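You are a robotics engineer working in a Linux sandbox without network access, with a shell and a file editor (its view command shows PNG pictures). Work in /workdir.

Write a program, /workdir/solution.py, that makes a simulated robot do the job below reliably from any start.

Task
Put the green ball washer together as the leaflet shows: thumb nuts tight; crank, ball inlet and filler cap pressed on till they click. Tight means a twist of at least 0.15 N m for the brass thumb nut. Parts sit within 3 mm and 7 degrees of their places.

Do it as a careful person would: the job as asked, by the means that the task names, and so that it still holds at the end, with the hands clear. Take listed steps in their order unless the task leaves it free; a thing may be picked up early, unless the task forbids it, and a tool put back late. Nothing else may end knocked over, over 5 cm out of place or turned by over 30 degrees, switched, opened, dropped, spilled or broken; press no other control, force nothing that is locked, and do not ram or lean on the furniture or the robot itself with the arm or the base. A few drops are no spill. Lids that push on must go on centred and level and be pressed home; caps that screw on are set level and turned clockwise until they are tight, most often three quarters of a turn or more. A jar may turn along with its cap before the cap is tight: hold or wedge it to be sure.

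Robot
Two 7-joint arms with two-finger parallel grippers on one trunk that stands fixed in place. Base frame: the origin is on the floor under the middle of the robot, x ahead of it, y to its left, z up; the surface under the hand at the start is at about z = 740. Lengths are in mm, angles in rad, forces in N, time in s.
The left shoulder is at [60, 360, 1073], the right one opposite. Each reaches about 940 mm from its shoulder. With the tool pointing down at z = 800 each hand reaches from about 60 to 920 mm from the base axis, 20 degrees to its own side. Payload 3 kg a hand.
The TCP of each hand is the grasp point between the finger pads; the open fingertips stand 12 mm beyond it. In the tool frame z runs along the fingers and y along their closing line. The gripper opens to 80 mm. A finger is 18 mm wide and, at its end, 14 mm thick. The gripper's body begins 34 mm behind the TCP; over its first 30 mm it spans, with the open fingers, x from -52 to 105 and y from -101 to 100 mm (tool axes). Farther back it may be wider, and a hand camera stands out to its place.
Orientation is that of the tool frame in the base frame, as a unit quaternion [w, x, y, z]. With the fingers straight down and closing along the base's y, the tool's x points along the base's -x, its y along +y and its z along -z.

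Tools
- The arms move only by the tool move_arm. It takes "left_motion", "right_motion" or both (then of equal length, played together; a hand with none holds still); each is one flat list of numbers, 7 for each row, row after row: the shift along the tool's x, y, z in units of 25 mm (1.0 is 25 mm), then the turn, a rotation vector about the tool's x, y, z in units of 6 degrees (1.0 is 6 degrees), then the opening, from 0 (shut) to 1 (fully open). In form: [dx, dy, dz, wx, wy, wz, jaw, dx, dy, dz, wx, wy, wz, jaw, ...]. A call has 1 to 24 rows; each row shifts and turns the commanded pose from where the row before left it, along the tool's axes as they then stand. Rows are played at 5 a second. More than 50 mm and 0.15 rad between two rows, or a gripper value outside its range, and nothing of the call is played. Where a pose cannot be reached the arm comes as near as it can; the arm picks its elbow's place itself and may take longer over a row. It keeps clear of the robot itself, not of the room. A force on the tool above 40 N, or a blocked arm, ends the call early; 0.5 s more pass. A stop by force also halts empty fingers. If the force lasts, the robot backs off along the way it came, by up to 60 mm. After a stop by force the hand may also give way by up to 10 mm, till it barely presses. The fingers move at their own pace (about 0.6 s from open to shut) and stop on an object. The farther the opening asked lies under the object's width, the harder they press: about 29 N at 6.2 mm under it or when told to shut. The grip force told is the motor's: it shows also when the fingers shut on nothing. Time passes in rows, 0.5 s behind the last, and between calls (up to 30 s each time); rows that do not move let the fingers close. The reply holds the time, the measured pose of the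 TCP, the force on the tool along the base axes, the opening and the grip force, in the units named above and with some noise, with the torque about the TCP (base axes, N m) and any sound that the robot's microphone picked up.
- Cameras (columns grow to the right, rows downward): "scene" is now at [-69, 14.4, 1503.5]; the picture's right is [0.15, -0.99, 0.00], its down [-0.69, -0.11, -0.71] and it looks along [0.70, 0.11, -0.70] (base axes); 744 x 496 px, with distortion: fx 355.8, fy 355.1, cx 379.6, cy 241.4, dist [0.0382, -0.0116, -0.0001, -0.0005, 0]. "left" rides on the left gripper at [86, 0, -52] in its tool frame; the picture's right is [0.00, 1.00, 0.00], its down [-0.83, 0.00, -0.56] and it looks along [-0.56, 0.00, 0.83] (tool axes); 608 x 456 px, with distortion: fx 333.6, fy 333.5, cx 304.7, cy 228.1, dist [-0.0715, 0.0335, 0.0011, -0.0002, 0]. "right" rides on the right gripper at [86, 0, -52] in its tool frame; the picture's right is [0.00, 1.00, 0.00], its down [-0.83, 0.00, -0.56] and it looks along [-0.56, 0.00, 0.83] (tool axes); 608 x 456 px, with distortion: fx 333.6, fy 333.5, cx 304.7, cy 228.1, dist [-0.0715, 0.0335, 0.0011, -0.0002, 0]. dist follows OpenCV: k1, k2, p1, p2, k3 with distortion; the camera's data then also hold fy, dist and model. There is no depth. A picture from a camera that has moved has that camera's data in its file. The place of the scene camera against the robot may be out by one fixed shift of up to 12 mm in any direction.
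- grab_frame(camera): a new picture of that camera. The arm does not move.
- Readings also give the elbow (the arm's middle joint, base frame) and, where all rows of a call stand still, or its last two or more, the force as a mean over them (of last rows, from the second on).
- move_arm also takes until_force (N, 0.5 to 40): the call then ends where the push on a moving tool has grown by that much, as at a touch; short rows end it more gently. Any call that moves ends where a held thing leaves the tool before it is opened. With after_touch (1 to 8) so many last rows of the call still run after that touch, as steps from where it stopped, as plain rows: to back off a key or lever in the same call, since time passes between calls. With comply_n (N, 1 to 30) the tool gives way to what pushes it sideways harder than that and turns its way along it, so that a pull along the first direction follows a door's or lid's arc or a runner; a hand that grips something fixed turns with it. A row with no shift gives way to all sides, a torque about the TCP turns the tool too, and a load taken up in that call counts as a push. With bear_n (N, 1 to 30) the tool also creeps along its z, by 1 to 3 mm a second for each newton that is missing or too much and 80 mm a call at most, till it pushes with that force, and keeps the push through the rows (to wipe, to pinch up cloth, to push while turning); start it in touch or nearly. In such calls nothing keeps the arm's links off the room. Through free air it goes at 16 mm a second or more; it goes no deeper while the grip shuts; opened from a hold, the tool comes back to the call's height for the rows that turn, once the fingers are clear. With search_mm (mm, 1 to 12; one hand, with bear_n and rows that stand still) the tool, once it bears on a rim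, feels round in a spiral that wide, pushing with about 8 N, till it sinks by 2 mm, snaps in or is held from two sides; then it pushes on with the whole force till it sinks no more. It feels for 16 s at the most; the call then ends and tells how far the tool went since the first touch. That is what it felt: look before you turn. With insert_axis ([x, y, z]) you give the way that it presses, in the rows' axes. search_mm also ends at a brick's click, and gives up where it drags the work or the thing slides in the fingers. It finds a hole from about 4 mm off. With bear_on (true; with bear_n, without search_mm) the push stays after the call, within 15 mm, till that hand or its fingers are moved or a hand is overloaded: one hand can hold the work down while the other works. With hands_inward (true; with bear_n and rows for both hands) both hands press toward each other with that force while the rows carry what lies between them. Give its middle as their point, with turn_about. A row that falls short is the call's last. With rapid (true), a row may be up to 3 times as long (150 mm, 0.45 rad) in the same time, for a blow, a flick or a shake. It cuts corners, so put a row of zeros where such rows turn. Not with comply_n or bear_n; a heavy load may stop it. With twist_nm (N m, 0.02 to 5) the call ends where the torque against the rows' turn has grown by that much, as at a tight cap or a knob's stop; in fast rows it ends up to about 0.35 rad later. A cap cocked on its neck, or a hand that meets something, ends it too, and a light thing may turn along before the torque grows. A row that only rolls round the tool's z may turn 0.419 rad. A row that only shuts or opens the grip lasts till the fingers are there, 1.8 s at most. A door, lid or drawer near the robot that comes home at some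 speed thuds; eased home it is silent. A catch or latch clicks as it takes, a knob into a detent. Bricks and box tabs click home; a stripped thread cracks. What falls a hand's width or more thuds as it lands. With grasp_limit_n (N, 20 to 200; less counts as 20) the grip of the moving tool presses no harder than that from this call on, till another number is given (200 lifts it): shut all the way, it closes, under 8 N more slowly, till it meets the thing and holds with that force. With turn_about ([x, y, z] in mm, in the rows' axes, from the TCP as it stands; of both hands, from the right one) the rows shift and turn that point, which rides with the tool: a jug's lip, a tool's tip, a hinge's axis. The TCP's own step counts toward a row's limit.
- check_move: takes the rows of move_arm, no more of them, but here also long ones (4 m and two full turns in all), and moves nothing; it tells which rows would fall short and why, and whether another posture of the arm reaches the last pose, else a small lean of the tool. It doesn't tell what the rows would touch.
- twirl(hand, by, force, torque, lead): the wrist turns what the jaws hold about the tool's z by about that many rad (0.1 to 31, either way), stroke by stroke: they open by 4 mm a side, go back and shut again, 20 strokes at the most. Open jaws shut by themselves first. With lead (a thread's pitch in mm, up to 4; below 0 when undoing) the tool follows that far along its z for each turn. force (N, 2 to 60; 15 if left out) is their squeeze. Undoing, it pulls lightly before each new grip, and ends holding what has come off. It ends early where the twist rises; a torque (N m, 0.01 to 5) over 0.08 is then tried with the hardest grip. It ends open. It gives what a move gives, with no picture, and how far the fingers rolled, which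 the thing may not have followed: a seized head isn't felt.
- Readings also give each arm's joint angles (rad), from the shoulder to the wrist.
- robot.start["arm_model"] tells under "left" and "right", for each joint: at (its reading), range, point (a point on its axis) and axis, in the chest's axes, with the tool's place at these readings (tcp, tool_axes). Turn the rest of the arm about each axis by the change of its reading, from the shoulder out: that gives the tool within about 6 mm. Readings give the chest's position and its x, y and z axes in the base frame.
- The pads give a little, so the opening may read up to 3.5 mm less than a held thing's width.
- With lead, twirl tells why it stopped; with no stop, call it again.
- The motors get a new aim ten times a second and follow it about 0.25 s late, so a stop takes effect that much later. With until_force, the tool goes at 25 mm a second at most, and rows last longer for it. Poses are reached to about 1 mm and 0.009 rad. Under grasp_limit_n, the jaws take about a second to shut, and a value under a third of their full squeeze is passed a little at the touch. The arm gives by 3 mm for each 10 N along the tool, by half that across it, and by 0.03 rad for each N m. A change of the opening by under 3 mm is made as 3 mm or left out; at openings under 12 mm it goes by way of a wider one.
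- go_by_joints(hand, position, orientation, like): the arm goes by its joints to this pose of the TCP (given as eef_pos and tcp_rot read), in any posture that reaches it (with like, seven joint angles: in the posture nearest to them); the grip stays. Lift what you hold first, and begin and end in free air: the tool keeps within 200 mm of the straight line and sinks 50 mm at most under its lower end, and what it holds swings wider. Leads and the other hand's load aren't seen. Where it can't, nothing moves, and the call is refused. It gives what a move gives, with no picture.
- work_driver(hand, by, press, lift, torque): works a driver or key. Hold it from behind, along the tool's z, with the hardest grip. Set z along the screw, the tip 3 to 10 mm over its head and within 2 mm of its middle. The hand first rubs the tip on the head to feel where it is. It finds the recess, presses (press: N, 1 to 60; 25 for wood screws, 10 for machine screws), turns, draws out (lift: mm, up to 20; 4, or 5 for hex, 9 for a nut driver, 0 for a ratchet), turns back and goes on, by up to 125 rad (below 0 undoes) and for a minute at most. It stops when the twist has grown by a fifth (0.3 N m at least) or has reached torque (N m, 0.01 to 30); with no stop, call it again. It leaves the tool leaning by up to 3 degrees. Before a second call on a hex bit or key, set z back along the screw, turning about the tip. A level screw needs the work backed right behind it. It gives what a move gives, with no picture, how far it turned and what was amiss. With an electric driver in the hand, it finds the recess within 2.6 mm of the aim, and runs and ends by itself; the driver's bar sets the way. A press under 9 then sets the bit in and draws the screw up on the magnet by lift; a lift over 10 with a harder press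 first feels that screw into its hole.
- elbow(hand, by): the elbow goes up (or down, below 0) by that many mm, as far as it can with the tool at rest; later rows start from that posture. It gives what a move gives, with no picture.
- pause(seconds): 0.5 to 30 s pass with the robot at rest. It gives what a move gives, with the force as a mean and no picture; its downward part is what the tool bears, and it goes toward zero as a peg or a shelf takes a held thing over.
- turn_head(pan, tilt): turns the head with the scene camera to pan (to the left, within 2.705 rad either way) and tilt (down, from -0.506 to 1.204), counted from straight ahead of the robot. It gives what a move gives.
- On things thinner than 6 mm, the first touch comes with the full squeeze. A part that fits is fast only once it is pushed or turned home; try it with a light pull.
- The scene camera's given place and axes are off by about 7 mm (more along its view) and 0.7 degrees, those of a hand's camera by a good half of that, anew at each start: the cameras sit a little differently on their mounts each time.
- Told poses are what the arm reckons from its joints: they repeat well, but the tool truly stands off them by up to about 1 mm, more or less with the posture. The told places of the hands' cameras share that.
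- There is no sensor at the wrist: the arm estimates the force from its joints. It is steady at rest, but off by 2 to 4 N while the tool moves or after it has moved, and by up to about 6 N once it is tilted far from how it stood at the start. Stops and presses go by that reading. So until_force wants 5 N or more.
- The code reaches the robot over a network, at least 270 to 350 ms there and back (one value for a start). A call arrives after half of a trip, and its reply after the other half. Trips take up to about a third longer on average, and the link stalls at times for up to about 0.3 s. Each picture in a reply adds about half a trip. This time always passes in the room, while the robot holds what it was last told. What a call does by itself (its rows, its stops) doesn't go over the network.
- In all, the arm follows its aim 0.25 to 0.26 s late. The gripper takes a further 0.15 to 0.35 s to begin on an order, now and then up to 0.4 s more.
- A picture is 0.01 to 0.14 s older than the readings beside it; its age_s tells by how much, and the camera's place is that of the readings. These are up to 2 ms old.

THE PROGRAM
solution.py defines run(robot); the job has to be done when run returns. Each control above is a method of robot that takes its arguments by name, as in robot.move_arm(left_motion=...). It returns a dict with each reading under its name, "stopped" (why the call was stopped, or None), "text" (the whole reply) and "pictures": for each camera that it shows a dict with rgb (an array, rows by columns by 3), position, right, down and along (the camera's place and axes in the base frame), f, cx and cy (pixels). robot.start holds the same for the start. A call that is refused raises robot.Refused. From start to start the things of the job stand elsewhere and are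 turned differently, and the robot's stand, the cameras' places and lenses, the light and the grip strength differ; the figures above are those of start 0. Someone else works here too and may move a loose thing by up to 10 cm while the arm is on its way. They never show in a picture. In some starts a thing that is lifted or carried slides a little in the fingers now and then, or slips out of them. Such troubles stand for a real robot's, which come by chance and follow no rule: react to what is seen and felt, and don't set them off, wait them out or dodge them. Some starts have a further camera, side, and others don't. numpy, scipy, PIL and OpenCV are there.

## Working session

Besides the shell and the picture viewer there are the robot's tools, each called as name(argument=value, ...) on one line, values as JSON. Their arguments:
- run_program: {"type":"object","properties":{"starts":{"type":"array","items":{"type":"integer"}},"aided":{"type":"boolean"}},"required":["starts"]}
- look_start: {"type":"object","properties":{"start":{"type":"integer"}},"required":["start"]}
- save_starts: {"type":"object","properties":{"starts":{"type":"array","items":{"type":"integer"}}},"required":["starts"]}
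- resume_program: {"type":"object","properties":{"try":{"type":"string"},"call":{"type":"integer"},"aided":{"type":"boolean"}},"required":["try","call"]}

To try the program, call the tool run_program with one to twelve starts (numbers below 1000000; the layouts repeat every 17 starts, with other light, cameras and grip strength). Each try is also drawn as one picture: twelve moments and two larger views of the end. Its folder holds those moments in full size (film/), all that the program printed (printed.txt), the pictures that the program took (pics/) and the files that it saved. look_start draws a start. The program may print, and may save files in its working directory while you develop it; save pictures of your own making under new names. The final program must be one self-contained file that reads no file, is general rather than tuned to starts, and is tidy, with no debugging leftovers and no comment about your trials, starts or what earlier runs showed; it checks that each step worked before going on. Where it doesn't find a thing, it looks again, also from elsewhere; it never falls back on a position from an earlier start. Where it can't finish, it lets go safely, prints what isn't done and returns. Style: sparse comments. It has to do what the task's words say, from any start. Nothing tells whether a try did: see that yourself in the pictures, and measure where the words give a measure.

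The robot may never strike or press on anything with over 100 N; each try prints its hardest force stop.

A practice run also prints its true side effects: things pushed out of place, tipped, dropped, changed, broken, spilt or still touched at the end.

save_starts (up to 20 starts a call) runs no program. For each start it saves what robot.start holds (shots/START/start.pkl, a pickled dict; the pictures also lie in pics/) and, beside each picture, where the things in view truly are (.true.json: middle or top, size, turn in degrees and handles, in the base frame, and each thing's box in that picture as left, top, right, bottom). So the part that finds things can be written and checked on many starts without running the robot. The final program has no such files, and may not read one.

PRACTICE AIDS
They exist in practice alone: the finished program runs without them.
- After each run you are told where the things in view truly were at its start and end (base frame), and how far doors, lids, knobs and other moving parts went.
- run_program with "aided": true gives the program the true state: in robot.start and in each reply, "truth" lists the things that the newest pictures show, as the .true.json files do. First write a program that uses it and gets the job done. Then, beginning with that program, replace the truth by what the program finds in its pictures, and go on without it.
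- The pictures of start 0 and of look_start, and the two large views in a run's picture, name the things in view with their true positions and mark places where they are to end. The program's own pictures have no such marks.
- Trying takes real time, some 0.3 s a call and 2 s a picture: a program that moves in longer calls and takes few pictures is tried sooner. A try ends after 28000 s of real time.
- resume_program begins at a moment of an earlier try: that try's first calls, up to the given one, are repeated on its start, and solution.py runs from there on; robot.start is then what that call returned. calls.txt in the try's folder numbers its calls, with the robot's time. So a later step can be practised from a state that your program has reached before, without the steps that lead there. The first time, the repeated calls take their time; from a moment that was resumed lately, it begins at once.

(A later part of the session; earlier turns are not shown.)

```bash
cd /workdir; export OMP_NUM_THREADS=1 OPENBLAS_NUM_THREADS=1; cat dev/build.py; cat dev/tp.py; cat dev/lib.py; cat dev/why.py; cat dev/sum.py; cat dev/log.sh; python3 dev/build.py; python3 -c "import solution"; wc -l solution.py
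```

```text
"""build.py [final] | [extra.py ...] [state.pkl]"""
import sys,glob,base64
src='\n\n'.join(open(f).read().strip('\n')+'\n' for f in sorted(glob.glob('/workdir/src/*.py')))
if sys.argv[1:]==['final']: src='\n'.join(l for l in src.split('\n') if not l.endswith('#dbg'))
else:
    src+='\n\n'+open('/workdir/dev/harness.py').read()
    for a in sys.argv[1:]:
        src+='\n\n'+(f"STATE = globals().get('STATE', []) + [{base64.b64encode(open(a,'rb').read())!r}]\n" if a.endswith('.pkl') else open(a).read())
open('/workdir/solution.py','w').write(src); compile(src,'solution.py','exec'); print(len(src.split('\n')),'lines')
"""offline planning test on the true layouts"""
exec(open('/workdir/dev/lib.py').read()); exec(open('/workdir/dev/truth.py').read())
def P6(T): return f"[{T[0,3]:.0f} {T[1,3]:.0f} {T[2,3]:.0f}|" + ' '.join(f'{a:.0f}' for a in np.degrees(rotvec(T))) + ']'
class R: pass
L=pickle.load(open('/workdir/dev/leaflets.pkl','rb'))
def world(st):
    r=R(); r.start=pickle.load(open(f'/workdir/shots/{st}/start.pkl','rb'))
    j=Job(r); b=j.bench
    b.tub=Thing(TUB,shift(720-float(os.environ.get('PULL',0)),150 if st in (7,9,12,14) else 50,740),'fixed'); b.leaflet=Thing(LEAFLET,L[st],'fixed'); b.things=[b.tub,b.leaflet]
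    for k,p,yaw in truth_of(st):
        if any(t.kind is k and np.linalg.norm(t.middle[:2]-p[:2])<5 for t in b.things): continue
        stand,_,rest=k.stands[0]; base=shift(p[0],p[1],740)@rz(yaw)@shift(*-apply(stand,k.solid.middle)[:2])
        b.things.append(Thing(k,base@stand,'loose',rest and Thing(rest,base,'fixed')))
        b.ground+=[p[:2]+12*np.array(w) for w in ((1,0),(-1,0),(0,1),(0,-1))]
    return j
def carry_out(b,seat,out):
    for n in range(6):
        if not b.loose(seat.kind): out.append(seat.name+' unseen'); return
        try: p=plan_for(b,seat)
        except Trouble: p=None
        th=p.thing if p else b.loose(seat.kind)[0]
        if th.rest: b.things.append(th.rest); th.rest=None
        if p:
            tilt=lambda T: np.degrees(np.arccos(np.clip(-T[2,2],-1,1)))*(1 if T[2,0]>=0 else -1)
            out.append(f"{''.join(w[0] for w in seat.name.split())}:{p.arm.name[0]}{p.cost:.0f}{'S' if p.grip.skewed else ''}"+(f"/t{tilt(p.start.tool):.0f}>{tilt(p.stop.tool):.0f}".replace('/t0>0','').replace('/t-0>-0',''))+('' if p.stop.seated else f"@{p.stop.pose[0,3]:.0f},{p.stop.pose[1,3]:.0f}"))
        else: out.append(seat.name.upper()+' NONE')
        if p is None or p.stop.seated: th.pose,th.state=b.tub.pose@seat.pose,'seated'; return
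        th.pose=p.stop.pose
    out.append('LOOP'); th.pose,th.state=b.tub.pose@seat.pose,'seated'
if __name__=='__main__':
  for st in map(int,sys.argv[1:]):
    j=world(st); b=j.bench; out=[]; t0=time.time()
    for seat in j.seats: carry_out(b,seat,out)
    print(st,f'{time.time()-t0:.0f}s',' '.join(out))
import sys,glob,time,json,os,pickle; sys.path.insert(0,'/workdir/dev')
from mont import mont
for _f in sorted(glob.glob('/workdir/src/*.py')): exec(compile(open(_f).read(),_f,'exec'))
np.set_printoptions(suppress=True,precision=2,linewidth=200); spotted=note=lambda *a:None
CAL={0:{'right':np.array([-1.013,-0.718,-3.963,-.363,-.247,.222]),'left':np.array([2.135,-0.684,-1.02,-.547,.379,-.057])},
     7:{'right':np.array([2.489,-2.893,-4.444,-.103,-.548,.017]),'left':np.array([-4.301,1.965,2.829,-.197,-.336,.207])}}
def loadv(path,cal=True):
    p=json.load(open(path+'.json')); p['rgb']=cv2.imread(path+'.png')[...,::-1].copy(); v=View(p); v.name=path.split('/')[-1]
    v.hand=v.name.split('_')[1]
    if cal and v.hand!='scene': v.pose=v.told@twist(CAL[int(path.split('_start')[1].split('/')[0])][v.hand])
    return v
def V(n,run='007_start0',cal=True):
    return loadv(glob.glob(f'/workdir/runs/{run}/pics/{n:03d}_*.png')[0][:-4],cal)
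PAL=np.array([(110,110,110),(0,170,0),(255,60,0),(0,230,255),(0,0,255),(0,0,0),(255,255,255),(40,100,160),(160,110,90),(255,255,0)],np.uint8)
def bright(v): return np.clip(255*(np.clip(v.tone,0,999)/190)**.7,0,255).astype(np.uint8)[...,::-1].copy()
def overlay(v,items,k=3,pad=15,size=None,whole=False):
    pts=[]
    for s,T in items:
        p=s.seen_edges(inv(T)[:3,3])[0]; q=apply(T,p); pts.append(v.project(q[v.shows(q,T)]))
    uv=np.concatenate(pts) if pts else np.zeros((0,2))
    if len(uv)==0 or whole: lo,hi=np.zeros(2),v.size*1.
    else: lo=uv.min(0)-pad; hi=uv.max(0)+pad
    if size: k=size/(hi-lo).max()
    M=np.array([[-k,0,hi[0]*k],[0,-k,hi[1]*k]])
    im=cv2.warpAffine(bright(v),M,tuple(((hi-lo)*k).astype(int)),flags=cv2.INTER_CUBIC)
    for p in uv: cv2.circle(im,tuple(np.round((hi-p)*k*16).astype(int)),10 if k<2 else 14,(0,0,255),-1,cv2.LINE_AA,4)
    cv2.putText(im,getattr(v,'name',''),(3,14),0,.5,(0,255,255),1)
    return im
import sys; sys.argv=sys.argv[:1]
exec(open('/workdir/dev/tp.py').read())
def why(thing,grips,top=12):
    k=thing.kind; cloud=b.cloud(thing); print(k.name,P6(thing.pose)); res=[]
    tools=[(g,thing.pose@T@g.pose) for g in grips for T in k.alike]; tools=[(g,T) for g,T in tools if T[2,2]<-.5 and abs(T[2,1])<.3]
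    for arm in b.arms:
        q,c=arm.chain.solve([T for g,T in tools]); c2=arm.chain.solve([shift(z=90)@T for g,T in tools])[1]
        for (g,T),c,c2 in zip(tools,c,c2):
            if np.isfinite(c):
                h=bare_hand(round(g.width+12)); gaps={t.kind.name:round(float(h.clearance(T,apply(t.pose,t.kind.solid.cloud),0,12)),1) for t in b.standing() if t is not thing}
                res.append((min(gaps.values()),arm.name,round(c,1),round(c2,1),g.width,P6(T@DOWN),{a:v for a,v in gaps.items() if v<12},'table',round(apply(T,h.corners)[:,2].min()-740,1),'wrist',round(arm.chain.clearance(T,cloud))))
    for r in sorted(res,key=lambda r:-r[0])[:top]: print('  ',*r)
    print(len(res),'reachable')
"""sum.py RUNPREFIX [kindregex]: one line per seat"""
import sys,glob,re
pat=re.compile(sys.argv[2] if len(sys.argv)>2 else '.')
rows={}
for d in sorted(glob.glob(f'/workdir/runs/{sys.argv[1]}*')):
    try: L=open(d+'/log.txt').read().split('\n')
    except OSError: continue
    cur=None
    for l in L:
        if l.startswith('====='): cur=[]; rows.setdefault(l[6:],[]).append((d.split('start')[-1],cur))
        elif cur is None: continue
        elif l.startswith('PLAN'): cur.append(re.search(r'(left|right) w[\d.]+',l).group(0).replace('left ','L').replace('right ','R')+('~' if 'STOPOVER' in l else ''))
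        elif 'rise' in l and 'left' in l and not l.strip().startswith('#'): p=l.split(); cur.append(f'r{float(p[1]):.0f}/{p[3]}')
        elif re.match(r' +(SEARCHED|PUSHED|pressed|SLID|seated|PECK)',l): cur.append(re.sub(r' +',' ',l.strip()).replace('SEARCHED ','S').replace('seated ','=').replace(' False','').replace('[ ','[').replace('-0.0','0').replace('0.0','0'))
        elif l.startswith('Trouble'): cur.append('T:'+l[9:45])
for k,v in rows.items():
    if pat.search(k):
        print('==',k)
        for s,c in v: print('  ',s,' '.join(c)[:int(sys.argv[3]) if len(sys.argv)>3 else 260])
#!/bin/bash
# log.sh RUN [from-regex] : compact log
sed -n "/${2:-=====}/,\$p" /workdir/runs/$1*/log.txt | grep -v ' pic ' | sed "s/{'until_force': \([0-9.]*\)}/u\1/; s/ q3 [-0-9.]*//; s/ move / /; s/, / /g; s/  */ /g" | cut -c1-${W:-190}
2111 lines
2110 solution.py
```

run_program(starts=[115,117,118,119,120,121,122,123,124,125,126,127])

```text
start 115: the simulator could not run this start; take another

start 117: the simulator could not run this start; take another

start 118: the program ran to its end; ended at 1724 s after 747 calls; force stops 0; side effects: none; picture: runs/031_start118/film.png
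truly, at the start (base frame, mm): blue brush pad middle [883.0, 207.0, 770.0], turned -96.0 degrees; white lower bearing middle [581.0, -15.0, 748.0], turned -92.0 degrees; black upper bearing middle [788.0, -134.0, 756.0], turned -67.0 degrees; blue brush pad middle [856.0, 280.0, 770.0], turned -112.0 degrees; white lower bearing middle [727.0, -140.0, 748.0], turned -69.0 degrees; black upper bearing middle [701.0, -281.0, 756.0], turned -59.0 degrees; cream brush roller middle [806.0, -245.0, 772.0], turned -18.0 degrees; green washer lid middle [698.0, 224.0, 752.0], turned -84.0 degrees; white flag sign middle [791.0, 390.0, 780.0], turned -59.0 degrees; red-handled crank middle [581.0, -86.0, 750.0], turned -24.0 degrees; brass thumb nut middle [652.0, -92.0, 746.0], turned -75.0 degrees; brass thumb nut middle [547.0, -173.0, 746.0], turned -84.0 degrees; brass thumb nut middle [602.0, -196.0, 746.0], turned -57.0 degrees; brass thumb nut middle [598.0, -286.0, 746.0], turned -57.0 degrees; yellow ball inlet middle [581.0, 404.0, 755.0], turned -92.0 degrees; blue filler cap middle [717.0, 429.0, 750.0], turned -91.0 degrees
truly, at the end (base frame, mm): cream brush roller middle [703.0, 47.0, 807.0], turned 178.0 degrees; green washer lid middle [701.0, 58.0, 852.0], turned -92.0 degrees; white flag sign middle [791.0, 390.0, 780.0], turned -59.0 degrees; red-handled crank middle [700.0, -38.0, 786.0], turned 2.0 degrees; brass thumb nut middle [574.0, 303.0, 746.0], turned 107.0 degrees; brass thumb nut middle [630.0, 123.0, 851.0], turned -97.0 degrees; brass thumb nut middle [625.0, -3.0, 851.0], turned -66.0 degrees; brass thumb nut middle [591.0, 122.0, 746.0], turned -96.0 degrees; yellow ball inlet middle [581.0, 404.0, 755.0], turned -92.0 degrees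; blue filler cap middle [717.0, 429.0, 750.0], turned -91.0 degrees
Not fitted ['near left thumb nut', 'far left thumb nut', 'far right thumb nut', 'filler cap', 'ball inlet', 'sign'] unsure []
TROUBLES ['the upper bearing slipped out of the fingers', 'the near left thumb nut is not in its seat', 'the near left thumb nut is not in its seat', 'the near left thumb nut does not go in', 'the near left thumb nut is not in its seat', 'the thumb nut slipped out of the fingers', 'the thumb nut slipped out of the fingers', 'something is in the way', 'something is in the way', 'the hand met something at the thumb nut', 'the hand met something at the thumb nut'] {'STOPOVER': 2, 'SEARCHED': 9, 'SLID': 5, 'LOST': 3}
END calls 747 robot time 1724 real 2462 cpu 129

start 119: the program ran to its end; ended at 160 s after 69 calls; force stops 0; side effects: none; picture: runs/031_start119/film.png
truly, at the start (base frame, mm): blue brush pad middle [805.0, 196.0, 770.0], turned -88.0 degrees; white lower bearing middle [603.0, -77.0, 748.0], turned -86.0 degrees; black upper bearing middle [662.0, -227.0, 756.0], turned -66.0 degrees; blue brush pad middle [902.0, 277.0, 770.0], turned -55.0 degrees; white lower bearing middle [785.0, -58.0, 748.0], turned -89.0 degrees; black upper bearing middle [825.0, -309.0, 756.0], turned -58.0 degrees; cream brush roller middle [805.0, -166.0, 772.0], turned 13.0 degrees; green washer lid middle [643.0, 258.0, 752.0], turned -91.0 degrees; white flag sign middle [799.0, 402.0, 780.0], turned -87.0 degrees; red-handled crank middle [642.0, -143.0, 750.0], turned -14.0 degrees; brass thumb nut middle [541.0, -214.0, 746.0], turned -89.0 degrees; brass thumb nut middle [586.0, -249.0, 746.0], turned -84.0 degrees; brass thumb nut middle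 [563.0, -158.0, 746.0], turned -107.0 degrees; brass thumb nut middle [601.0, -208.0, 746.0], turned -95.0 degrees; yellow ball inlet middle [590.0, 419.0, 755.0], turned -69.0 degrees; blue filler cap middle [688.0, 403.0, 750.0], turned -56.0 degrees
truly, at the end (base frame, mm): blue brush pad middle [795.0, 49.0, 809.0], turned -90.0 degrees; white lower bearing middle [603.0, -77.0, 748.0], turned -86.0 degrees; black upper bearing middle [662.0, -227.0, 756.0], turned -66.0 degrees; blue brush pad middle [906.0, 146.0, 751.0], turned 77.0 degrees; white lower bearing middle [785.0, -58.0, 748.0], turned -89.0 degrees; black upper bearing middle [825.0, -309.0, 756.0], turned -58.0 degrees; cream brush roller middle [805.0, -166.0, 772.0], turned 13.0 degrees; green washer lid middle [643.0, 258.0, 752.0], turned -91.0 degrees; white flag sign middle [799.0, 402.0, 780.0], turned -87.0 degrees; red-handled crank middle [642.0, -143.0, 750.0], turned -14.0 degrees; brass thumb nut middle [541.0, -214.0, 746.0], turned -89.0 degrees; brass thumb nut middle [586.0, -249.0, 746.0], turned -84.0 degrees; brass thumb nut middle [563.0, -158.0, 746.0], turned -107.0 degrees; brass thumb nut middle [601.0, -208.0, 746.0], turned -95.0 degrees; yellow ball inlet middle [590.0, 419.0, 755.0], turned -69.0 degrees; blue filler cap middle [688.0, 403.0, 750.0], turned -56.0 degrees
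Not fitted ['near brush pad', 'right lower bearing', 'left lower bearing', 'roller', 'right upper bearing', 'left upper bearing', 'crank', 'lid', 'near right thumb nut', 'near left thumb nut', 'far left thumb nut', 'far right thumb nut', 'filler cap', 'ball inlet', 'sign'] unsure []
TROUBLES ['the brush pad slipped out of the fingers', 'there is no way to bring the brush pad to its seat', 'there is no way to bring the brush pad to its seat', 'there is no way to bring the brush pad to its seat', 'there is no way to bring the brush pad to its seat', 'there is no way to bring the brush pad to its seat', 'there is no way to bring the brush pad to its seat', 'there is no way to bring the brush pad to its seat', 'there is no way to bring the brush pad to its seat', 'there is no way to bring the brush pad to its seat', 'there is no way to bring the brush pad to its seat', 'there is no way to bring the brush pad to its seat'] {}
END calls 69 robot time 160 real 179 cpu 18

start 120: the program ran to its end; ended at 1476 s after 636 calls; force stops 0; side effects: none; picture: runs/031_start120/film.png
truly, at the start (base frame, mm): blue brush pad middle [877.0, 169.0, 770.0], turned -96.0 degrees; white lower bearing middle [659.0, -81.0, 748.0], turned -62.0 degrees; black upper bearing middle [660.0, -266.0, 756.0], turned -126.0 degrees; blue brush pad middle [878.0, 291.0, 770.0], turned -78.0 degrees; white lower bearing middle [686.0, -185.0, 748.0], turned -78.0 degrees; black upper bearing middle [764.0, -255.0, 756.0], turned -92.0 degrees; cream brush roller middle [841.0, -225.0, 772.0], turned 3.0 degrees; green washer lid middle [694.0, 253.0, 752.0], turned -92.0 degrees; white flag sign middle [825.0, 429.0, 780.0], turned -61.0 degrees; red-handled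 crank middle [566.0, -126.0, 750.0], turned -29.0 degrees; brass thumb nut middle [587.0, -208.0, 746.0], turned -86.0 degrees; brass thumb nut middle [554.0, -291.0, 746.0], turned -68.0 degrees; brass thumb nut middle [633.0, -200.0, 746.0], turned -102.0 degrees; brass thumb nut middle [766.0, -219.0, 746.0], turned -79.0 degrees; yellow ball inlet middle [620.0, 387.0, 755.0], turned -59.0 degrees; blue filler cap middle [734.0, 405.0, 750.0], turned -64.0 degrees
truly, at the end (base frame, mm): blue brush pad middle [648.0, 51.0, 809.0], turned 104.0 degrees; cream brush roller middle [720.0, 42.0, 807.0], turned -178.0 degrees; green washer lid middle [719.0, 52.0, 852.0], turned -87.0 degrees; white flag sign middle [724.0, 51.0, 880.0], turned -87.0 degrees; red-handled crank middle [722.0, -43.0, 786.0], turned 167.0 degrees; brass thumb nut middle [642.0, 111.0, 851.0], turned -90.0 degrees; brass thumb nut middle [792.0, 117.0, 851.0], turned -66.0 degrees; brass thumb nut middle [647.0, -15.0, 851.0], turned -114.0 degrees; brass thumb nut middle [797.0, -9.0, 851.0], turned -89.0 degrees; yellow ball inlet middle [672.0, 50.0, 854.0], turned -87.0 degrees; blue filler cap middle [773.0, 54.0, 848.0], turned -91.0 degrees
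Not fitted [] unsure []
TROUBLES ['there is no room to take the upper bearing', 'the lid does not go in', 'the thumb nut slipped out of the fingers'] {'STOPOVER': 1, 'SEARCHED': 11, 'PUSHED': 1, 'SLID': 2, 'LOST': 2}
END calls 636 robot time 1475 real 2518 cpu 46

start 121: the program ran to its end; ended at 1499 s after 678 calls; force stops 0; side effects: none; picture: runs/031_start121/film.png
truly, at the start (base frame, mm): blue brush pad middle [777.0, 226.0, 770.0], turned -106.0 degrees; white lower bearing middle [674.0, -106.0, 748.0], turned -86.0 degrees; black upper bearing middle [808.0, -116.0, 756.0], turned -107.0 degrees; blue brush pad middle [840.0, 238.0, 770.0], turned -106.0 degrees; white lower bearing middle [822.0, -74.0, 748.0], turned -56.0 degrees; black upper bearing middle [662.0, -205.0, 756.0], turned -94.0 degrees; cream brush roller middle [800.0, -221.0, 772.0], turned -11.0 degrees; green washer lid middle [647.0, 237.0, 752.0], turned -94.0 degrees; white flag sign middle [895.0, 401.0, 780.0], turned -121.0 degrees; red-handled crank middle [594.0, -93.0, 750.0], turned 26.0 degrees; brass thumb nut middle [586.0, -218.0, 746.0], turned -95.0 degrees; brass thumb nut middle [570.0, -275.0, 746.0], turned -108.0 degrees; brass thumb nut middle [557.0, -179.0, 746.0], turned -96.0 degrees; brass thumb nut middle [638.0, -266.0, 746.0], turned -101.0 degrees; yellow ball inlet middle [560.0, 406.0, 755.0], turned -100.0 degrees; blue filler cap middle [719.0, 402.0, 750.0], turned -123.0 degrees
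truly, at the end (base frame, mm): cream brush roller middle [718.0, 39.0, 807.0], turned 180.0 degrees; green washer lid middle [718.0, 48.0, 852.0], turned -90.0 degrees; white flag sign middle [725.0, 48.0, 880.0], turned -90.0 degrees; red-handled crank middle [718.0, -46.0, 786.0], turned 64.0 degrees; brass thumb nut middle [644.0, 112.0, 851.0], turned -80.0 degrees; brass thumb nut middle [794.0, 112.0, 851.0], turned -95.0 degrees; brass thumb nut middle [643.0, -14.0, 851.0], turned -108.0 degrees; brass thumb nut middle [793.0, -14.0, 851.0], turned -97.0 degrees; yellow ball inlet middle [671.0, 48.0, 854.0], turned -130.0 degrees
Not fitted [] unsure []
TROUBLES ['the upper bearing slipped out of the fingers', 'the lid slipped out of the fingers', 'the lid slipped out of the fingers'] {'STOPOVER': 3, 'SEARCHED': 7, 'SLID': 6}
END calls 678 robot time 1499 real 2350 cpu 60

start 122: the program ran to its end; ended at 1829 s after 805 calls; force stops 1, the hardest at 40 N; side effects: none; picture: runs/031_start122/film.png
truly, at the start (base frame, mm): blue brush pad middle [775.0, 264.0, 770.0], turned -105.0 degrees; white lower bearing middle [781.0, -70.0, 748.0], turned -118.0 degrees; black upper bearing middle [639.0, -186.0, 756.0], turned -111.0 degrees; blue brush pad middle [820.0, 325.0, 770.0], turned -93.0 degrees; white lower bearing middle [694.0, -204.0, 748.0], turned -79.0 degrees; black upper bearing middle [717.0, -258.0, 756.0], turned -64.0 degrees; cream brush roller middle [793.0, -182.0, 772.0], turned 5.0 degrees; green washer lid middle [649.0, 236.0, 752.0], turned -87.0 degrees; white flag sign middle [883.0, 338.0, 780.0], turned -105.0 degrees; red-handled crank middle [584.0, -96.0, 750.0], turned 17.0 degrees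; brass thumb nut middle [576.0, -217.0, 746.0], turned -118.0 degrees; brass thumb nut middle [618.0, -325.0, 746.0], turned -89.0 degrees; brass thumb nut middle [670.0, -124.0, 746.0], turned -110.0 degrees; brass thumb nut middle [641.0, -269.0, 746.0], turned -70.0 degrees; yellow ball inlet middle [612.0, 393.0, 755.0], turned -97.0 degrees; blue filler cap middle [774.0, 402.0, 750.0], turned -92.0 degrees
truly, at the end (base frame, mm): black upper bearing middle [701.0, 112.0, 824.0], turned -97.0 degrees; blue brush pad middle [770.0, 51.0, 809.0], turned -97.0 degrees; white lower bearing middle [689.0, 9.0, 800.0], turned -97.0 degrees; black upper bearing middle [689.0, 8.0, 824.0], turned -97.0 degrees; cream brush roller middle [695.0, 50.0, 807.0], turned 173.0 degrees; green washer lid middle [773.0, 206.0, 752.0], turned -92.0 degrees; white flag sign middle [883.0, 338.0, 780.0], turned -105.0 degrees; red-handled crank middle [685.0, -34.0, 786.0], turned 23.0 degrees; brass thumb nut middle [777.0, 114.0, 851.0], turned -100.0 degrees; brass thumb nut middle [628.0, 132.0, 851.0], turned -51.0 degrees; brass thumb nut middle [613.0, 7.0, 851.0], turned 166.0 degrees; brass thumb nut middle [762.0, -11.0, 851.0], turned -61.0 degrees; yellow ball inlet middle [612.0, 393.0, 755.0], turned -97.0 degrees; blue filler cap middle [774.0, 402.0, 750.0], turned -92.0 degrees
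Not fitted ['far right thumb nut', 'filler cap', 'ball inlet', 'sign'] unsure []
TROUBLES ['the fingers missed the thumb nut', 'the far right thumb nut is not in its seat', 'the thumb nut slipped out of the fingers', 'the thumb nut slipped out of the fingers', 'there is no room to take the thumb nut', 'the thumb nut slipped out of the fingers', 'the thumb nut slipped out of the fingers', 'the thumb nut slipped out of the fingers', 'the thumb nut slipped out of the fingers', 'the thumb nut slipped out of the fingers', 'the thumb nut slipped out of the fingers', 'the thumb nut slipped out of the fingers'] {'STOPOVER': 3, 'SEARCHED': 7, 'SLID': 5, 'LOST': 3}
END calls 805 robot time 1829 real 2362 cpu 94

start 123: the program ran to its end; ended at 1267 s after 549 calls; force stops 0; side effects: none; picture: runs/031_start123/film.png
truly, at the start (base frame, mm): blue brush pad middle [792.0, 188.0, 770.0], turned -79.0 degrees; white lower bearing middle [685.0, -103.0, 748.0], turned -78.0 degrees; black upper bearing middle [789.0, -177.0, 756.0], turned -87.0 degrees; blue brush pad middle [779.0, 316.0, 770.0], turned -86.0 degrees; white lower bearing middle [769.0, -73.0, 748.0], turned -117.0 degrees; black upper bearing middle [788.0, -319.0, 756.0], turned -74.0 degrees; cream brush roller middle [880.0, -215.0, 772.0], turned 24.0 degrees; green washer lid middle [655.0, 220.0, 752.0], turned -88.0 degrees; white flag sign middle [776.0, 433.0, 780.0], turned -102.0 degrees; red-handled crank middle [582.0, -106.0, 750.0], turned 15.0 degrees; brass thumb nut middle [653.0, -147.0, 746.0], turned -61.0 degrees; brass thumb nut middle [665.0, -317.0, 746.0], turned -69.0 degrees; brass thumb nut middle [583.0, -229.0, 746.0], turned -110.0 degrees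; brass thumb nut middle [783.0, -128.0, 746.0], turned -109.0 degrees; yellow ball inlet middle [625.0, 402.0, 755.0], turned -95.0 degrees; blue filler cap middle [587.0, 339.0, 750.0], turned -96.0 degrees
truly, at the end (base frame, mm): cream brush roller middle [718.0, 40.0, 807.0], turned 178.0 degrees; green washer lid middle [718.0, 49.0, 852.0], turned -92.0 degrees; white flag sign middle [725.0, 49.0, 880.0], turned -92.0 degrees; red-handled crank middle [716.0, -45.0, 786.0], turned 168.0 degrees; brass thumb nut middle [641.0, -11.0, 851.0], turned -86.0 degrees; brass thumb nut middle [645.0, 115.0, 851.0], turned -43.0 degrees; brass thumb nut middle [795.0, 111.0, 851.0], turned -101.0 degrees; brass thumb nut middle [791.0, -15.0, 851.0], turned -154.0 degrees; yellow ball inlet middle [671.0, 51.0, 854.0], turned -128.0 degrees; blue filler cap middle [773.0, 48.0, 848.0], turned -128.0 degrees; wooden sign holder middle [776.0, 433.0, 750.0], turned -102.0 degrees
Not fitted [] unsure []
TROUBLES ['the fingers missed the thumb nut'] {'STOPOVER': 2, 'SEARCHED': 4, 'SLID': 1, 'LOST': 1}
END calls 549 robot time 1267 real 1996 cpu 49

start 124: the program ran to its end; ended at 804 s after 318 calls; force stops 0; side effects: none; picture: runs/031_start124/film.png
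truly, at the start (base frame, mm): blue brush pad middle [804.0, 170.0, 770.0], turned -121.0 degrees; white lower bearing middle [726.0, -82.0, 748.0], turned -83.0 degrees; black upper bearing middle [785.0, -235.0, 756.0], turned -112.0 degrees; blue brush pad middle [790.0, 262.0, 770.0], turned -116.0 degrees; white lower bearing middle [701.0, -182.0, 748.0], turned -93.0 degrees; black upper bearing middle [747.0, -332.0, 756.0], turned -83.0 degrees; cream brush roller middle [845.0, -127.0, 772.0], turned -23.0 degrees; green washer lid middle [625.0, 217.0, 752.0], turned -87.0 degrees; white flag sign middle [916.0, 258.0, 780.0], turned -84.0 degrees; red-handled crank middle [622.0, -72.0, 750.0], turned -16.0 degrees; brass thumb nut middle [584.0, -215.0, 746.0], turned -101.0 degrees; brass thumb nut middle [647.0, -330.0, 746.0], turned -94.0 degrees; brass thumb nut middle [649.0, -170.0, 746.0], turned -53.0 degrees; brass thumb nut middle [540.0, -126.0, 746.0], turned -98.0 degrees; yellow ball inlet middle [630.0, 347.0, 755.0], turned -83.0 degrees; blue filler cap middle [778.0, 358.0, 750.0], turned -95.0 degrees
truly, at the end (base frame, mm): blue brush pad middle [644.0, 50.0, 809.0], turned 90.0 degrees; blue brush pad middle [795.0, 50.0, 809.0], turned -90.0 degrees; cream brush roller middle [720.0, 40.0, 807.0], turned -180.0 degrees; green washer lid middle [721.0, 49.0, 853.0], turned -90.0 degrees; white flag sign middle [916.0, 258.0, 780.0], turned -84.0 degrees; red-handled crank middle [720.0, -45.0, 786.0], turned 179.0 degrees; brass thumb nut middle [584.0, -215.0, 746.0], turned -101.0 degrees; brass thumb nut middle [647.0, -330.0, 746.0], turned -94.0 degrees; brass thumb nut middle [654.0, -7.0, 855.0], turned -49.0 degrees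; brass thumb nut middle [540.0, -126.0, 746.0], turned -98.0 degrees; yellow ball inlet middle [630.0, 347.0, 755.0], turned -83.0 degrees; blue filler cap middle [778.0, 358.0, 750.0], turned -95.0 degrees
Not fitted ['near right thumb nut', 'near left thumb nut', 'far left thumb nut', 'far right thumb nut', 'filler cap', 'ball inlet', 'sign'] unsure []
TROUBLES ['the fingers missed the lower bearing', 'there is no room to take the lower bearing', 'the hand met something at the roller', 'the near right thumb nut is not in its seat', 'there is no way to bring the thumb nut to its seat', 'there is no way to bring the thumb nut to its seat', 'there is no way to bring the thumb nut to its seat', 'there is no way to bring the thumb nut to its seat', 'there is no way to bring the thumb nut to its seat', 'there is no way to bring the thumb nut to its seat', 'there is no way to bring the thumb nut to its seat', 'there is no way to bring the thumb nut to its seat', 'there is no way to bring the thumb nut to its seat', 'there is no way to bring the thumb nut to its seat', 'there is no way to bring the thumb nut to its seat'] {'STOPOVER': 3, 'SEARCHED': 8, 'SLID': 3, 'LOST': 10}
END calls 318 robot time 804 real 1603 cpu 606

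start 125: the program ran to its end; ended at 1382 s after 580 calls; force stops 0; side effects: none; picture: runs/031_start125/film.png
truly, at the start (base frame, mm): blue brush pad middle [849.0, 194.0, 770.0], turned -91.0 degrees; white lower bearing middle [763.0, -49.0, 748.0], turned -91.0 degrees; black upper bearing middle [784.0, -264.0, 756.0], turned -103.0 degrees; blue brush pad middle [809.0, 316.0, 770.0], turned -125.0 degrees; white lower bearing middle [657.0, -208.0, 748.0], turned -86.0 degrees; black upper bearing middle [713.0, -226.0, 756.0], turned -76.0 degrees; cream brush roller middle [856.0, -138.0, 772.0], turned -24.0 degrees; green washer lid middle [660.0, 244.0, 752.0], turned -92.0 degrees; white flag sign middle [903.0, 339.0, 780.0], turned -112.0 degrees; red-handled crank middle [572.0, -109.0, 750.0], turned 26.0 degrees; brass thumb nut middle [671.0, -145.0, 746.0], turned -107.0 degrees; brass thumb nut middle [594.0, -308.0, 746.0], turned -81.0 degrees; brass thumb nut middle [545.0, -193.0, 746.0], turned -75.0 degrees; brass thumb nut middle [597.0, -182.0, 746.0], turned -92.0 degrees; yellow ball inlet middle [558.0, 384.0, 755.0], turned -66.0 degrees; blue filler cap middle [790.0, 428.0, 750.0], turned -67.0 degrees
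truly, at the end (base frame, mm): cream brush roller middle [722.0, 38.0, 807.0], turned -179.0 degrees; green washer lid middle [721.0, 48.0, 852.0], turned -89.0 degrees; white flag sign middle [727.0, 49.0, 880.0], turned -89.0 degrees; red-handled crank middle [725.0, -47.0, 786.0], turned 1.0 degrees; brass thumb nut middle [796.0, 112.0, 851.0], turned -118.0 degrees; brass thumb nut middle [797.0, -14.0, 851.0], turned -62.0 degrees; brass thumb nut middle [646.0, 110.0, 851.0], turned -56.0 degrees; brass thumb nut middle [647.0, -16.0, 851.0], turned -90.0 degrees; yellow ball inlet middle [674.0, 48.0, 854.0], turned -58.0 degrees
Not fitted [] unsure []
TROUBLES ['the ball inlet slipped out of the fingers'] {'STOPOVER': 3, 'SEARCHED': 6, 'SLID': 3, 'LOST': 3}
END calls 580 robot time 1382 real 2415 cpu 69

start 126: the program ran to its end; ended at 1304 s after 560 calls; force stops 1, the hardest at 40 N; side effects: none; picture: runs/031_start126/film.png
truly, at the start (base frame, mm): blue brush pad middle [846.0, 264.0, 770.0], turned -90.0 degrees; white lower bearing middle [741.0, 23.0, 748.0], turned -103.0 degrees; black upper bearing middle [722.0, -137.0, 756.0], turned -61.0 degrees; blue brush pad middle [849.0, 384.0, 770.0], turned -105.0 degrees; white lower bearing middle [781.0, -16.0, 748.0], turned -97.0 degrees; black upper bearing middle [660.0, -195.0, 756.0], turned -104.0 degrees; cream brush roller middle [796.0, -129.0, 772.0], turned 5.0 degrees; green washer lid middle [690.0, 332.0, 752.0], turned -92.0 degrees; white flag sign middle [848.0, 515.0, 780.0], turned -112.0 degrees; red-handled crank middle [607.0, 19.0, 750.0], turned 23.0 degrees; brass thumb nut middle [544.0, -106.0, 746.0], turned -64.0 degrees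; brass thumb nut middle [585.0, -216.0, 746.0], turned -107.0 degrees; brass thumb nut middle [630.0, -126.0, 746.0], turned -92.0 degrees; brass thumb nut middle [655.0, -84.0, 746.0], turned -128.0 degrees; yellow ball inlet middle [613.0, 467.0, 755.0], turned -107.0 degrees; blue filler cap middle [776.0, 477.0, 750.0], turned -115.0 degrees
truly, at the end (base frame, mm): cream brush roller middle [717.0, 147.0, 807.0], turned -179.0 degrees; green washer lid middle [715.0, 156.0, 852.0], turned -90.0 degrees; white flag sign middle [720.0, 156.0, 880.0], turned -90.0 degrees; red-handled crank middle [718.0, 62.0, 786.0], turned 3.0 degrees; brass thumb nut middle [641.0, 93.0, 851.0], turned -63.0 degrees; brass thumb nut middle [641.0, 219.0, 851.0], turned -93.0 degrees; brass thumb nut middle [791.0, 219.0, 851.0], turned -52.0 degrees; brass thumb nut middle [791.0, 93.0, 851.0], turned -152.0 degrees; yellow ball inlet middle [668.0, 156.0, 854.0], turned -137.0 degrees
Not fitted [] unsure []
TROUBLES [] {'STOPOVER': 2, 'SEARCHED': 8, 'SLID': 3}
END calls 560 robot time 1303 real 2155 cpu 47

start 127: the program ran to its end; ended at 1132 s after 483 calls; force stops 0; side effects: none; picture: runs/031_start127/film.png
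truly, at the start (base frame, mm): blue brush pad middle [823.0, 195.0, 770.0], turned -88.0 degrees; white lower bearing middle [656.0, -65.0, 748.0], turned -60.0 degrees; black upper bearing middle [659.0, -242.0, 756.0], turned -85.0 degrees; blue brush pad middle [862.0, 250.0, 770.0], turned -86.0 degrees; white lower bearing middle [715.0, -166.0, 748.0], turned -103.0 degrees; black upper bearing middle [819.0, -300.0, 756.0], turned -112.0 degrees; cream brush roller middle [804.0, -168.0, 772.0], turned 13.0 degrees; green washer lid middle [662.0, 225.0, 752.0], turned -81.0 degrees; white flag sign middle [806.0, 405.0, 780.0], turned -89.0 degrees; red-handled crank middle [624.0, -140.0, 750.0], turned -15.0 degrees; brass thumb nut middle [562.0, -202.0, 746.0], turned -80.0 degrees; brass thumb nut middle [636.0, -308.0, 746.0], turned -112.0 degrees; brass thumb nut middle [549.0, -145.0, 746.0], turned -65.0 degrees; brass thumb nut middle [580.0, -281.0, 746.0], turned -119.0 degrees; yellow ball inlet middle [568.0, 401.0, 755.0], turned -112.0 degrees; blue filler cap middle [655.0, 367.0, 750.0], turned -83.0 degrees
truly, at the end (base frame, mm): white lower bearing middle [719.0, 103.0, 800.0], turned -91.0 degrees; cream brush roller middle [718.0, 41.0, 807.0], turned 179.0 degrees; green washer lid middle [718.0, 52.0, 852.0], turned -91.0 degrees; white flag sign middle [806.0, 405.0, 780.0], turned -89.0 degrees; red-handled crank middle [716.0, -44.0, 786.0], turned 13.0 degrees; brass thumb nut middle [642.0, -10.0, 851.0], turned -101.0 degrees; brass thumb nut middle [636.0, -308.0, 746.0], turned -112.0 degrees; brass thumb nut middle [644.0, 116.0, 851.0], turned -69.0 degrees; brass thumb nut middle [663.0, -148.0, 746.0], turned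 -150.0 degrees; yellow ball inlet middle [568.0, 401.0, 755.0], turned -112.0 degrees; blue filler cap middle [655.0, 367.0, 750.0], turned -83.0 degrees
Not fitted ['far left thumb nut', 'far right thumb nut', 'filler cap', 'ball inlet', 'sign'] unsure []
TROUBLES ['there is no room to take the brush pad', 'the thumb nut slipped out of the fingers', 'the thumb nut slipped out of the fingers', 'the thumb nut slipped out of the fingers', 'the thumb nut slipped out of the fingers', 'the thumb nut slipped out of the fingers', 'the thumb nut slipped out of the fingers', 'the thumb nut slipped out of the fingers', 'the thumb nut slipped out of the fingers', 'the thumb nut slipped out of the fingers', 'the thumb nut slipped out of the fingers', 'the thumb nut slipped out of the fingers', 'the thumb nut slipped out of the fingers', 'the thumb nut slipped out of the fingers'] {'SEARCHED': 4, 'SLID': 3}
END calls 483 robot time 1132 real 1419 cpu 49
```

```bash
cd /workdir; python3 dev/sum.py 031 'roller|upper|lower|pad' 200
```

```text
== far brush pad
   115 Lw50 r16/34.1 S[-0.28 0.42 11.82] =1.87 [0.2 0.3 0.6 | 0.1 -0.3 0]
   117 Lw50 r18/33.6 S[-0.43 0.13 13.43] =1.76 [0.5 0.5 1.1 | 0.1 -0.3 0]
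   118 Lw50 r16/17.6 =1.75 [0.4 0.2 0.9 | -0.1 -0.3 0]
   119 Lw4 r18/18.2 =1.76 [0.7 0.1 -0.3 | -0.1 0.2 0]
   120 Lw50 r16/32.6 S[-0.16 06 12.39] =1.7 [0.4 0 0.7 | 0.1 -0.4 -0.4]
   121 Lw50 r18/18.0 =1.72 [0.2 -0.1 2.0 | 0.1 0.8 0.1]
   122 Lw50 r16/33.9 S[06 0.75 12.65] =1.67 [0.1 -0.2 0.9 | -0.1 -0.3 0]
   123 Lw50 r18/33.9 S[0.18 0.95 13.43] =1.65 [0.3 0.6 1.6 | -0.1 0.7 -0.1]
   124 Lw50 r16/33.6 S[0.22 0.41 12.7 ] =1.83 [0.2 0.3 0.6 | 0.1 0 0]
   125 Lw50 r18/33.5 S[06 -0.59 13.72] =1.76 [0.3 -0.6 1.3 | 0.2 -0.1 -0.2]
   126 Lw50 r18/33.6 S[0.25 1.08 14.42] =1.7 [0.3 -0.2 0.9 | 0 -0.4 0.4]
   127 Lw50 r18/33.8 S[07 1.5 15.04] =1.58 [0.5 -0.4 1.7 | 0 0.1 0.1]
== near brush pad
   115 Lw50 r16/34.3 S[1.68 08 10.83] =1.69 [0.2 0.4 0.8 | 0 -0.3 0]
   117 Lw50 r18/17.2 =1.87 [0.1 0.1 -2.0 | -0.1 0.7 -0.1]
   118 Lw50 r16/17.8 =1.78 [0.5 0.3 0.6 | -0.1 -0.1 -0.1]
   119 Lw50 T:the brush pad slipped out of the fin T:there is no way to bring the brush p T:there is no way to bring the brush p T:there is no way to bring the brush p T:there is no way to bring the brush p 
   120 Lw50 SLID [0 0 -0.5 | -0.2 1.3 0] 1.4 first 1.16 r14/60.9 S[3.64 -1.06 8.47] =1.25 [0 0.1 5.5 | 0.1 0.1 -0.2] PUSHED [0.9 -0.64 3.86] =1.33 [-0.2 0.4 0.8 | 0.2 0.1 -0.1]
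   121 Lw50 r18/34.2 S[0.21 0.54 13.32] =1.78 [0.2 0.2 1.2 | 0.3 0.3 -0.4]
   122 Lw50 r20/20.0 =1.74 [0.2 -0.4 1.7 | 0 0 -0.1]
   123 Lw4 SLID [-0.1 0 0 | 0 -0.1 0.1] 1.59 first 1.82 r18/17.9 =1.86 [1.1 0 0.8 | 0.3 0.9 -0.1]
   124 Lw4 r18/19.0 =1.72 [1.0 0 -0.8 | 0.2 0.9 0.3]
   125 Lw50 r20/34.5 S[0.67 02 15.81] =1.79 [0.3 0.4 1.3 | 0.1 0.3 0.3]
   126 Lw50 r18/33.9 S[1.18 0.31 13.05] =1.79 [0.3 -0.3 1.0 | 0.1 0 0.1]
   127 Lw50 T:there is no room to take the brush p Lw4 SLID [-0.5 0 -0.3 | 0 -1.9 0.1] 1.82 first 1.84 r18/17.5 =1.73 [0.6 0.1 -0.6 | 0.1 0.8 0]
== right lower bearing
   115 Rw33.6~ Lw13.8 r2/0.8 =1.81 [-0.2 0 -0.1 | -0.2 -0.1 -0.4]
   117 Rw13.8 r1/0.4 =1.85 [-0.2 -0.1 0.2 | -0.2 0.1 0]
   118 Rw13.8 r1/0.5 =1.94 [-0.3 -0.1 0.5 | 0.1 -0.2 0]
   120 Rw13.8 r1/0.7 =1.89 [-0.3 -0.3 0.9 | 0.1 -0.2 0]
   121 Rw33.6~ Rw13.8 r1/0.7 =1.94 [-0.3 -0.4 -0.3 | 0.3 0 0.1]
   122 Rw13.8 r1/45.0 S[-0.49 0.46 -0.2 ] =1.92 [-0.4 0.4 -0.7 | -0.1 -0.3 0.1]
   123 Rw33.6~ Lw13.8 r1/0.5 =1.94 [-0.1 -0.2 0.5 | -0.2 0 -0.1]
   124 Rw13.8 T:the fingers missed the lower bearing Rw13.8 Rw28.751150572225253~ T:there is no room to take the lower b Rw35.998453567157135~ Lw13.8 SLID [0.2 0 0.5 | 0 2.2 0] 1.81 first 1.78 r1/45.8 S[-1.5
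   125 Rw13.8 r1/2.0 =1.89 [-0.2 0.3 1.1 | -0.1 -0.3 0]
   126 Rw33.6~ Lw13.8 r1/-0.1 =1.91 [-0.2 0.1 0.4 | -0.1 -0.1 0.1]
   127 Rw13.8 r1/1.0 =1.87 [-0.2 -0.1 -0.2 | 0.2 -0.1 0]
== left lower bearing
   115 Rw13.8 T:the lower bearing slipped out of the =0.21 [-0.1 0.2 -1.9 | 0.1 0 0] =0.26 [0 0.2 -0.2 | 0.1 0 0] =0.45 [0.1 -0.1 7.3 | 0.1 0 0.1] =0.37 [-0.1 -0.1 17.5 | 0.2 -0.1 0] T:the left lower bearing
   117 Rw33.6~ Rw13.8 SLID [0.1 0.1 0.3 | 0 1.9 0] 1.52 first 1.78 r4/46.4 S[-1.28 -0.36 0.91] =1.83 [-0.2 0 -0.3 | 0.2 0 -0.2]
   118 Lw13.8 r2/2.1 =1.88 [-0.2 0.4 0.1 | 0.1 -0.2 0]
   120 Rw33.6~ Lw13.8 r4/3.7 =1.94 [-0.4 0.4 -0.5 | -0.1 -0.4 -0.1]
   121 Rw22.02609631823384~ Rw13.8 Rw13.8 SLID [1.0 0.1 0 | 0 0.2 -0.1] 1.59 first 1.67 r4/3.6 =1.91 [-0.2 -0.3 0.2 | 0.2 0 0]
   122 Rw33.6~ Lw13.8 SLID [0.8 -0.1 0 | -0.1 0.1 0.1] 1.6 first 1.66 r1/0.5 =1.9 [-0.3 0.2 0.7 | 0.1 0.2 0]
   123 Rw33.6~ Lw13.8 r2/2.4 =1.91 [-0.1 -0.2 0.3 | 0.2 0.1 -0.1]
   124 Rw33.51686142824236~ Lw13.8 Lw13.8 r1/0.7 =1.9 [-0.2 0.5 0.7 | 0 0.1 -0.1]
   125 Rw33.6~ Lw13.8 r1/1.0 =1.88 [-0.3 -0.1 -0.3 | 0.2 0 0.2]
   126 Rw33.6~ Lw13.8 r1/0.3 =1.89 [-0.3 0.3 0.5 | 0 -0.3 -0.1]
   127 Rw13.8 SLID [0.2 0 -1.7 | 0 4.7 0] 1.79 first 1.7 r14/44.6 S[-1.32 -0.39 4.12] =1.75 [-0.3 -0.3 -0.7 | 0.2 0 -0.2]
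== roller
   117 Rw44 r1/4.7 r1/3.1 =1.52 [-0.2 0.1 -1.2 | 0.2 0 -0.1]
   118 Rw44 r1/1.4 =1.56 [-0.1 -1.3 -0.3 | 0.2 -0.1 0]
   120 Rw44 r1/1.6 =1.64 [0.2 -0.6 0.3 | 0.4 -0.1 0]
   121 Rw44 r1/0.8 =1.51 [-0.1 -0.8 -1.2 | 0.5 0 0.1]
   122 Rw44 r1/0.8 =1.57 [0.2 0.7 -1.2 | 0.6 -0.1 0.6]
   123 Rw44 r2/2.0 =1.57 [0.2 -0.2 -1.3 | 0.4 -0.1 0.2]
   124 Rw44 T:the hand met something at the roller Rw44 r4/3.9 =1.07 [0 0.4 1.5 | -0.2 0.1 -0.8] =1.17 [-0.5 0.1 0 | 1.3 0 0.4] =1.41 [-0.3 0.4 -3.2 | 0.1 0 -0.3]
   125 Rw44 r1/1.5 =1.47 [-0.2 -0.3 0.4 | 0.2 -0.1 0.2]
   126 Lw44 r1/1.9 =1.53 [0.4 -1.2 -0.8 | 0.3 0 -0.1]
   127 Rw44 r1/4.3 r1/2.2 =1.51 [-0.1 0.3 -1.3 | 0.4 0 0.1]
== right upper bearing
   117 Rw13.8 r1/0.3 =1.73 [0 -0.4 0.6 | 0.5 0 0]
   118 Rw13.8 r1/1.0 =1.73 [0.1 -0.4 0.4 | 0.5 -0.1 0.3]
   120 Rw13.8 r1/0.8 =1.76 [-0.1 -0.2 1.0 | 0.5 -0.3 0.1]
   121 Rw13.8 r1/1.1 =1.68 [0.2 -0.1 0.2 | 0.3 -0.1 0.3]
   122 Rw13.8 r1/0.9 =1.67 [-0.2 -0.3 -0.7 | 0.5 0.3 0.5]
   123 Rw13.8 r1/1.8 =1.71 [0 -0.5 -0.3 | -0.2 0.1 0.2]
   124 Rw13.8 r1/31.8 S[-3.93 0.64 1.6 ] =1.53 [0.3 -0.1 -1.9 | 0 0 -0.4]
   125 Rw13.8 r1/1.8 =1.68 [0 -0.3 1.7 | 0.4 0.2 0]
   126 Rw13.8 r1/2.6 =1.73 [-0.2 -0.3 1.2 | 0.3 -0.2 -0.1]
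   127 Rw13.8 SLID [0 0.1 -0.5 | 0.1 0.8 -0.1] 1.68 first 1.67 r1/0.4 =1.64 [0 -0.2 0.2 | 0.7 0.1 -0.1]
== left upper bearing
   117 Rw13.8 r1/1.3 =1.76 [0.1 0.4 0 | -0.2 0.2 0.1]
   118 Rw13.8 T:the upper bearing slipped out of the Rw33.6~ Lw13.8 r1/1.7 =1.77 [0.2 0.3 0.1 | -0.1 -0.1 -0.2]
   120 Rw13.8 T:there is no room to take the upper b Rw13.8 SLID [-0.2 -0.1 -3.1 | -0.1 -4.3 0] 1.69 first 1.76 r1/28.6 S[1.14 -0.48 0.66] =1.73 [-0.3 0.2 0.5 | -0.2 0 0]
   121 Rw33.6~ Lw13.8 T:the upper bearing slipped out of the Lw13.8 r1/1.3 =1.69 [0.1 0.3 0.5 | -0.5 0.2 -0.3]
   122 Lw13.8 r1/1.1 =1.64 [0.2 0.4 0.3 | -0.5 0.1 0]
   123 Rw13.8 r1/2.0 =1.72 [0.1 0.3 -0.8 | -0.1 0.1 -0.2]
   124 Rw13.8 r1/31.9 S[-1.65 1.83 31.79] r1/31.9 S[-6.28 0.49 -0.31] =1.48 [0.1 0 -3.0 | -0.3 0 0.4]
   125 Rw13.8 r1/25.2 S[1.9 04 -0.3 ] =1.71 [0.2 -0.2 1.3 | 0.3 0.1 0]
   126 Lw13.8 r1/0.1 =1.76 [0.1 -0.4 0.1 | 0 -0.1 0.4]
   127 Rw13.8 r1/29.0 S[-0.1 -0.88 -0.2 ] =1.66 [0.1 -0.4 -0.7 | 0 0.1 0]
```

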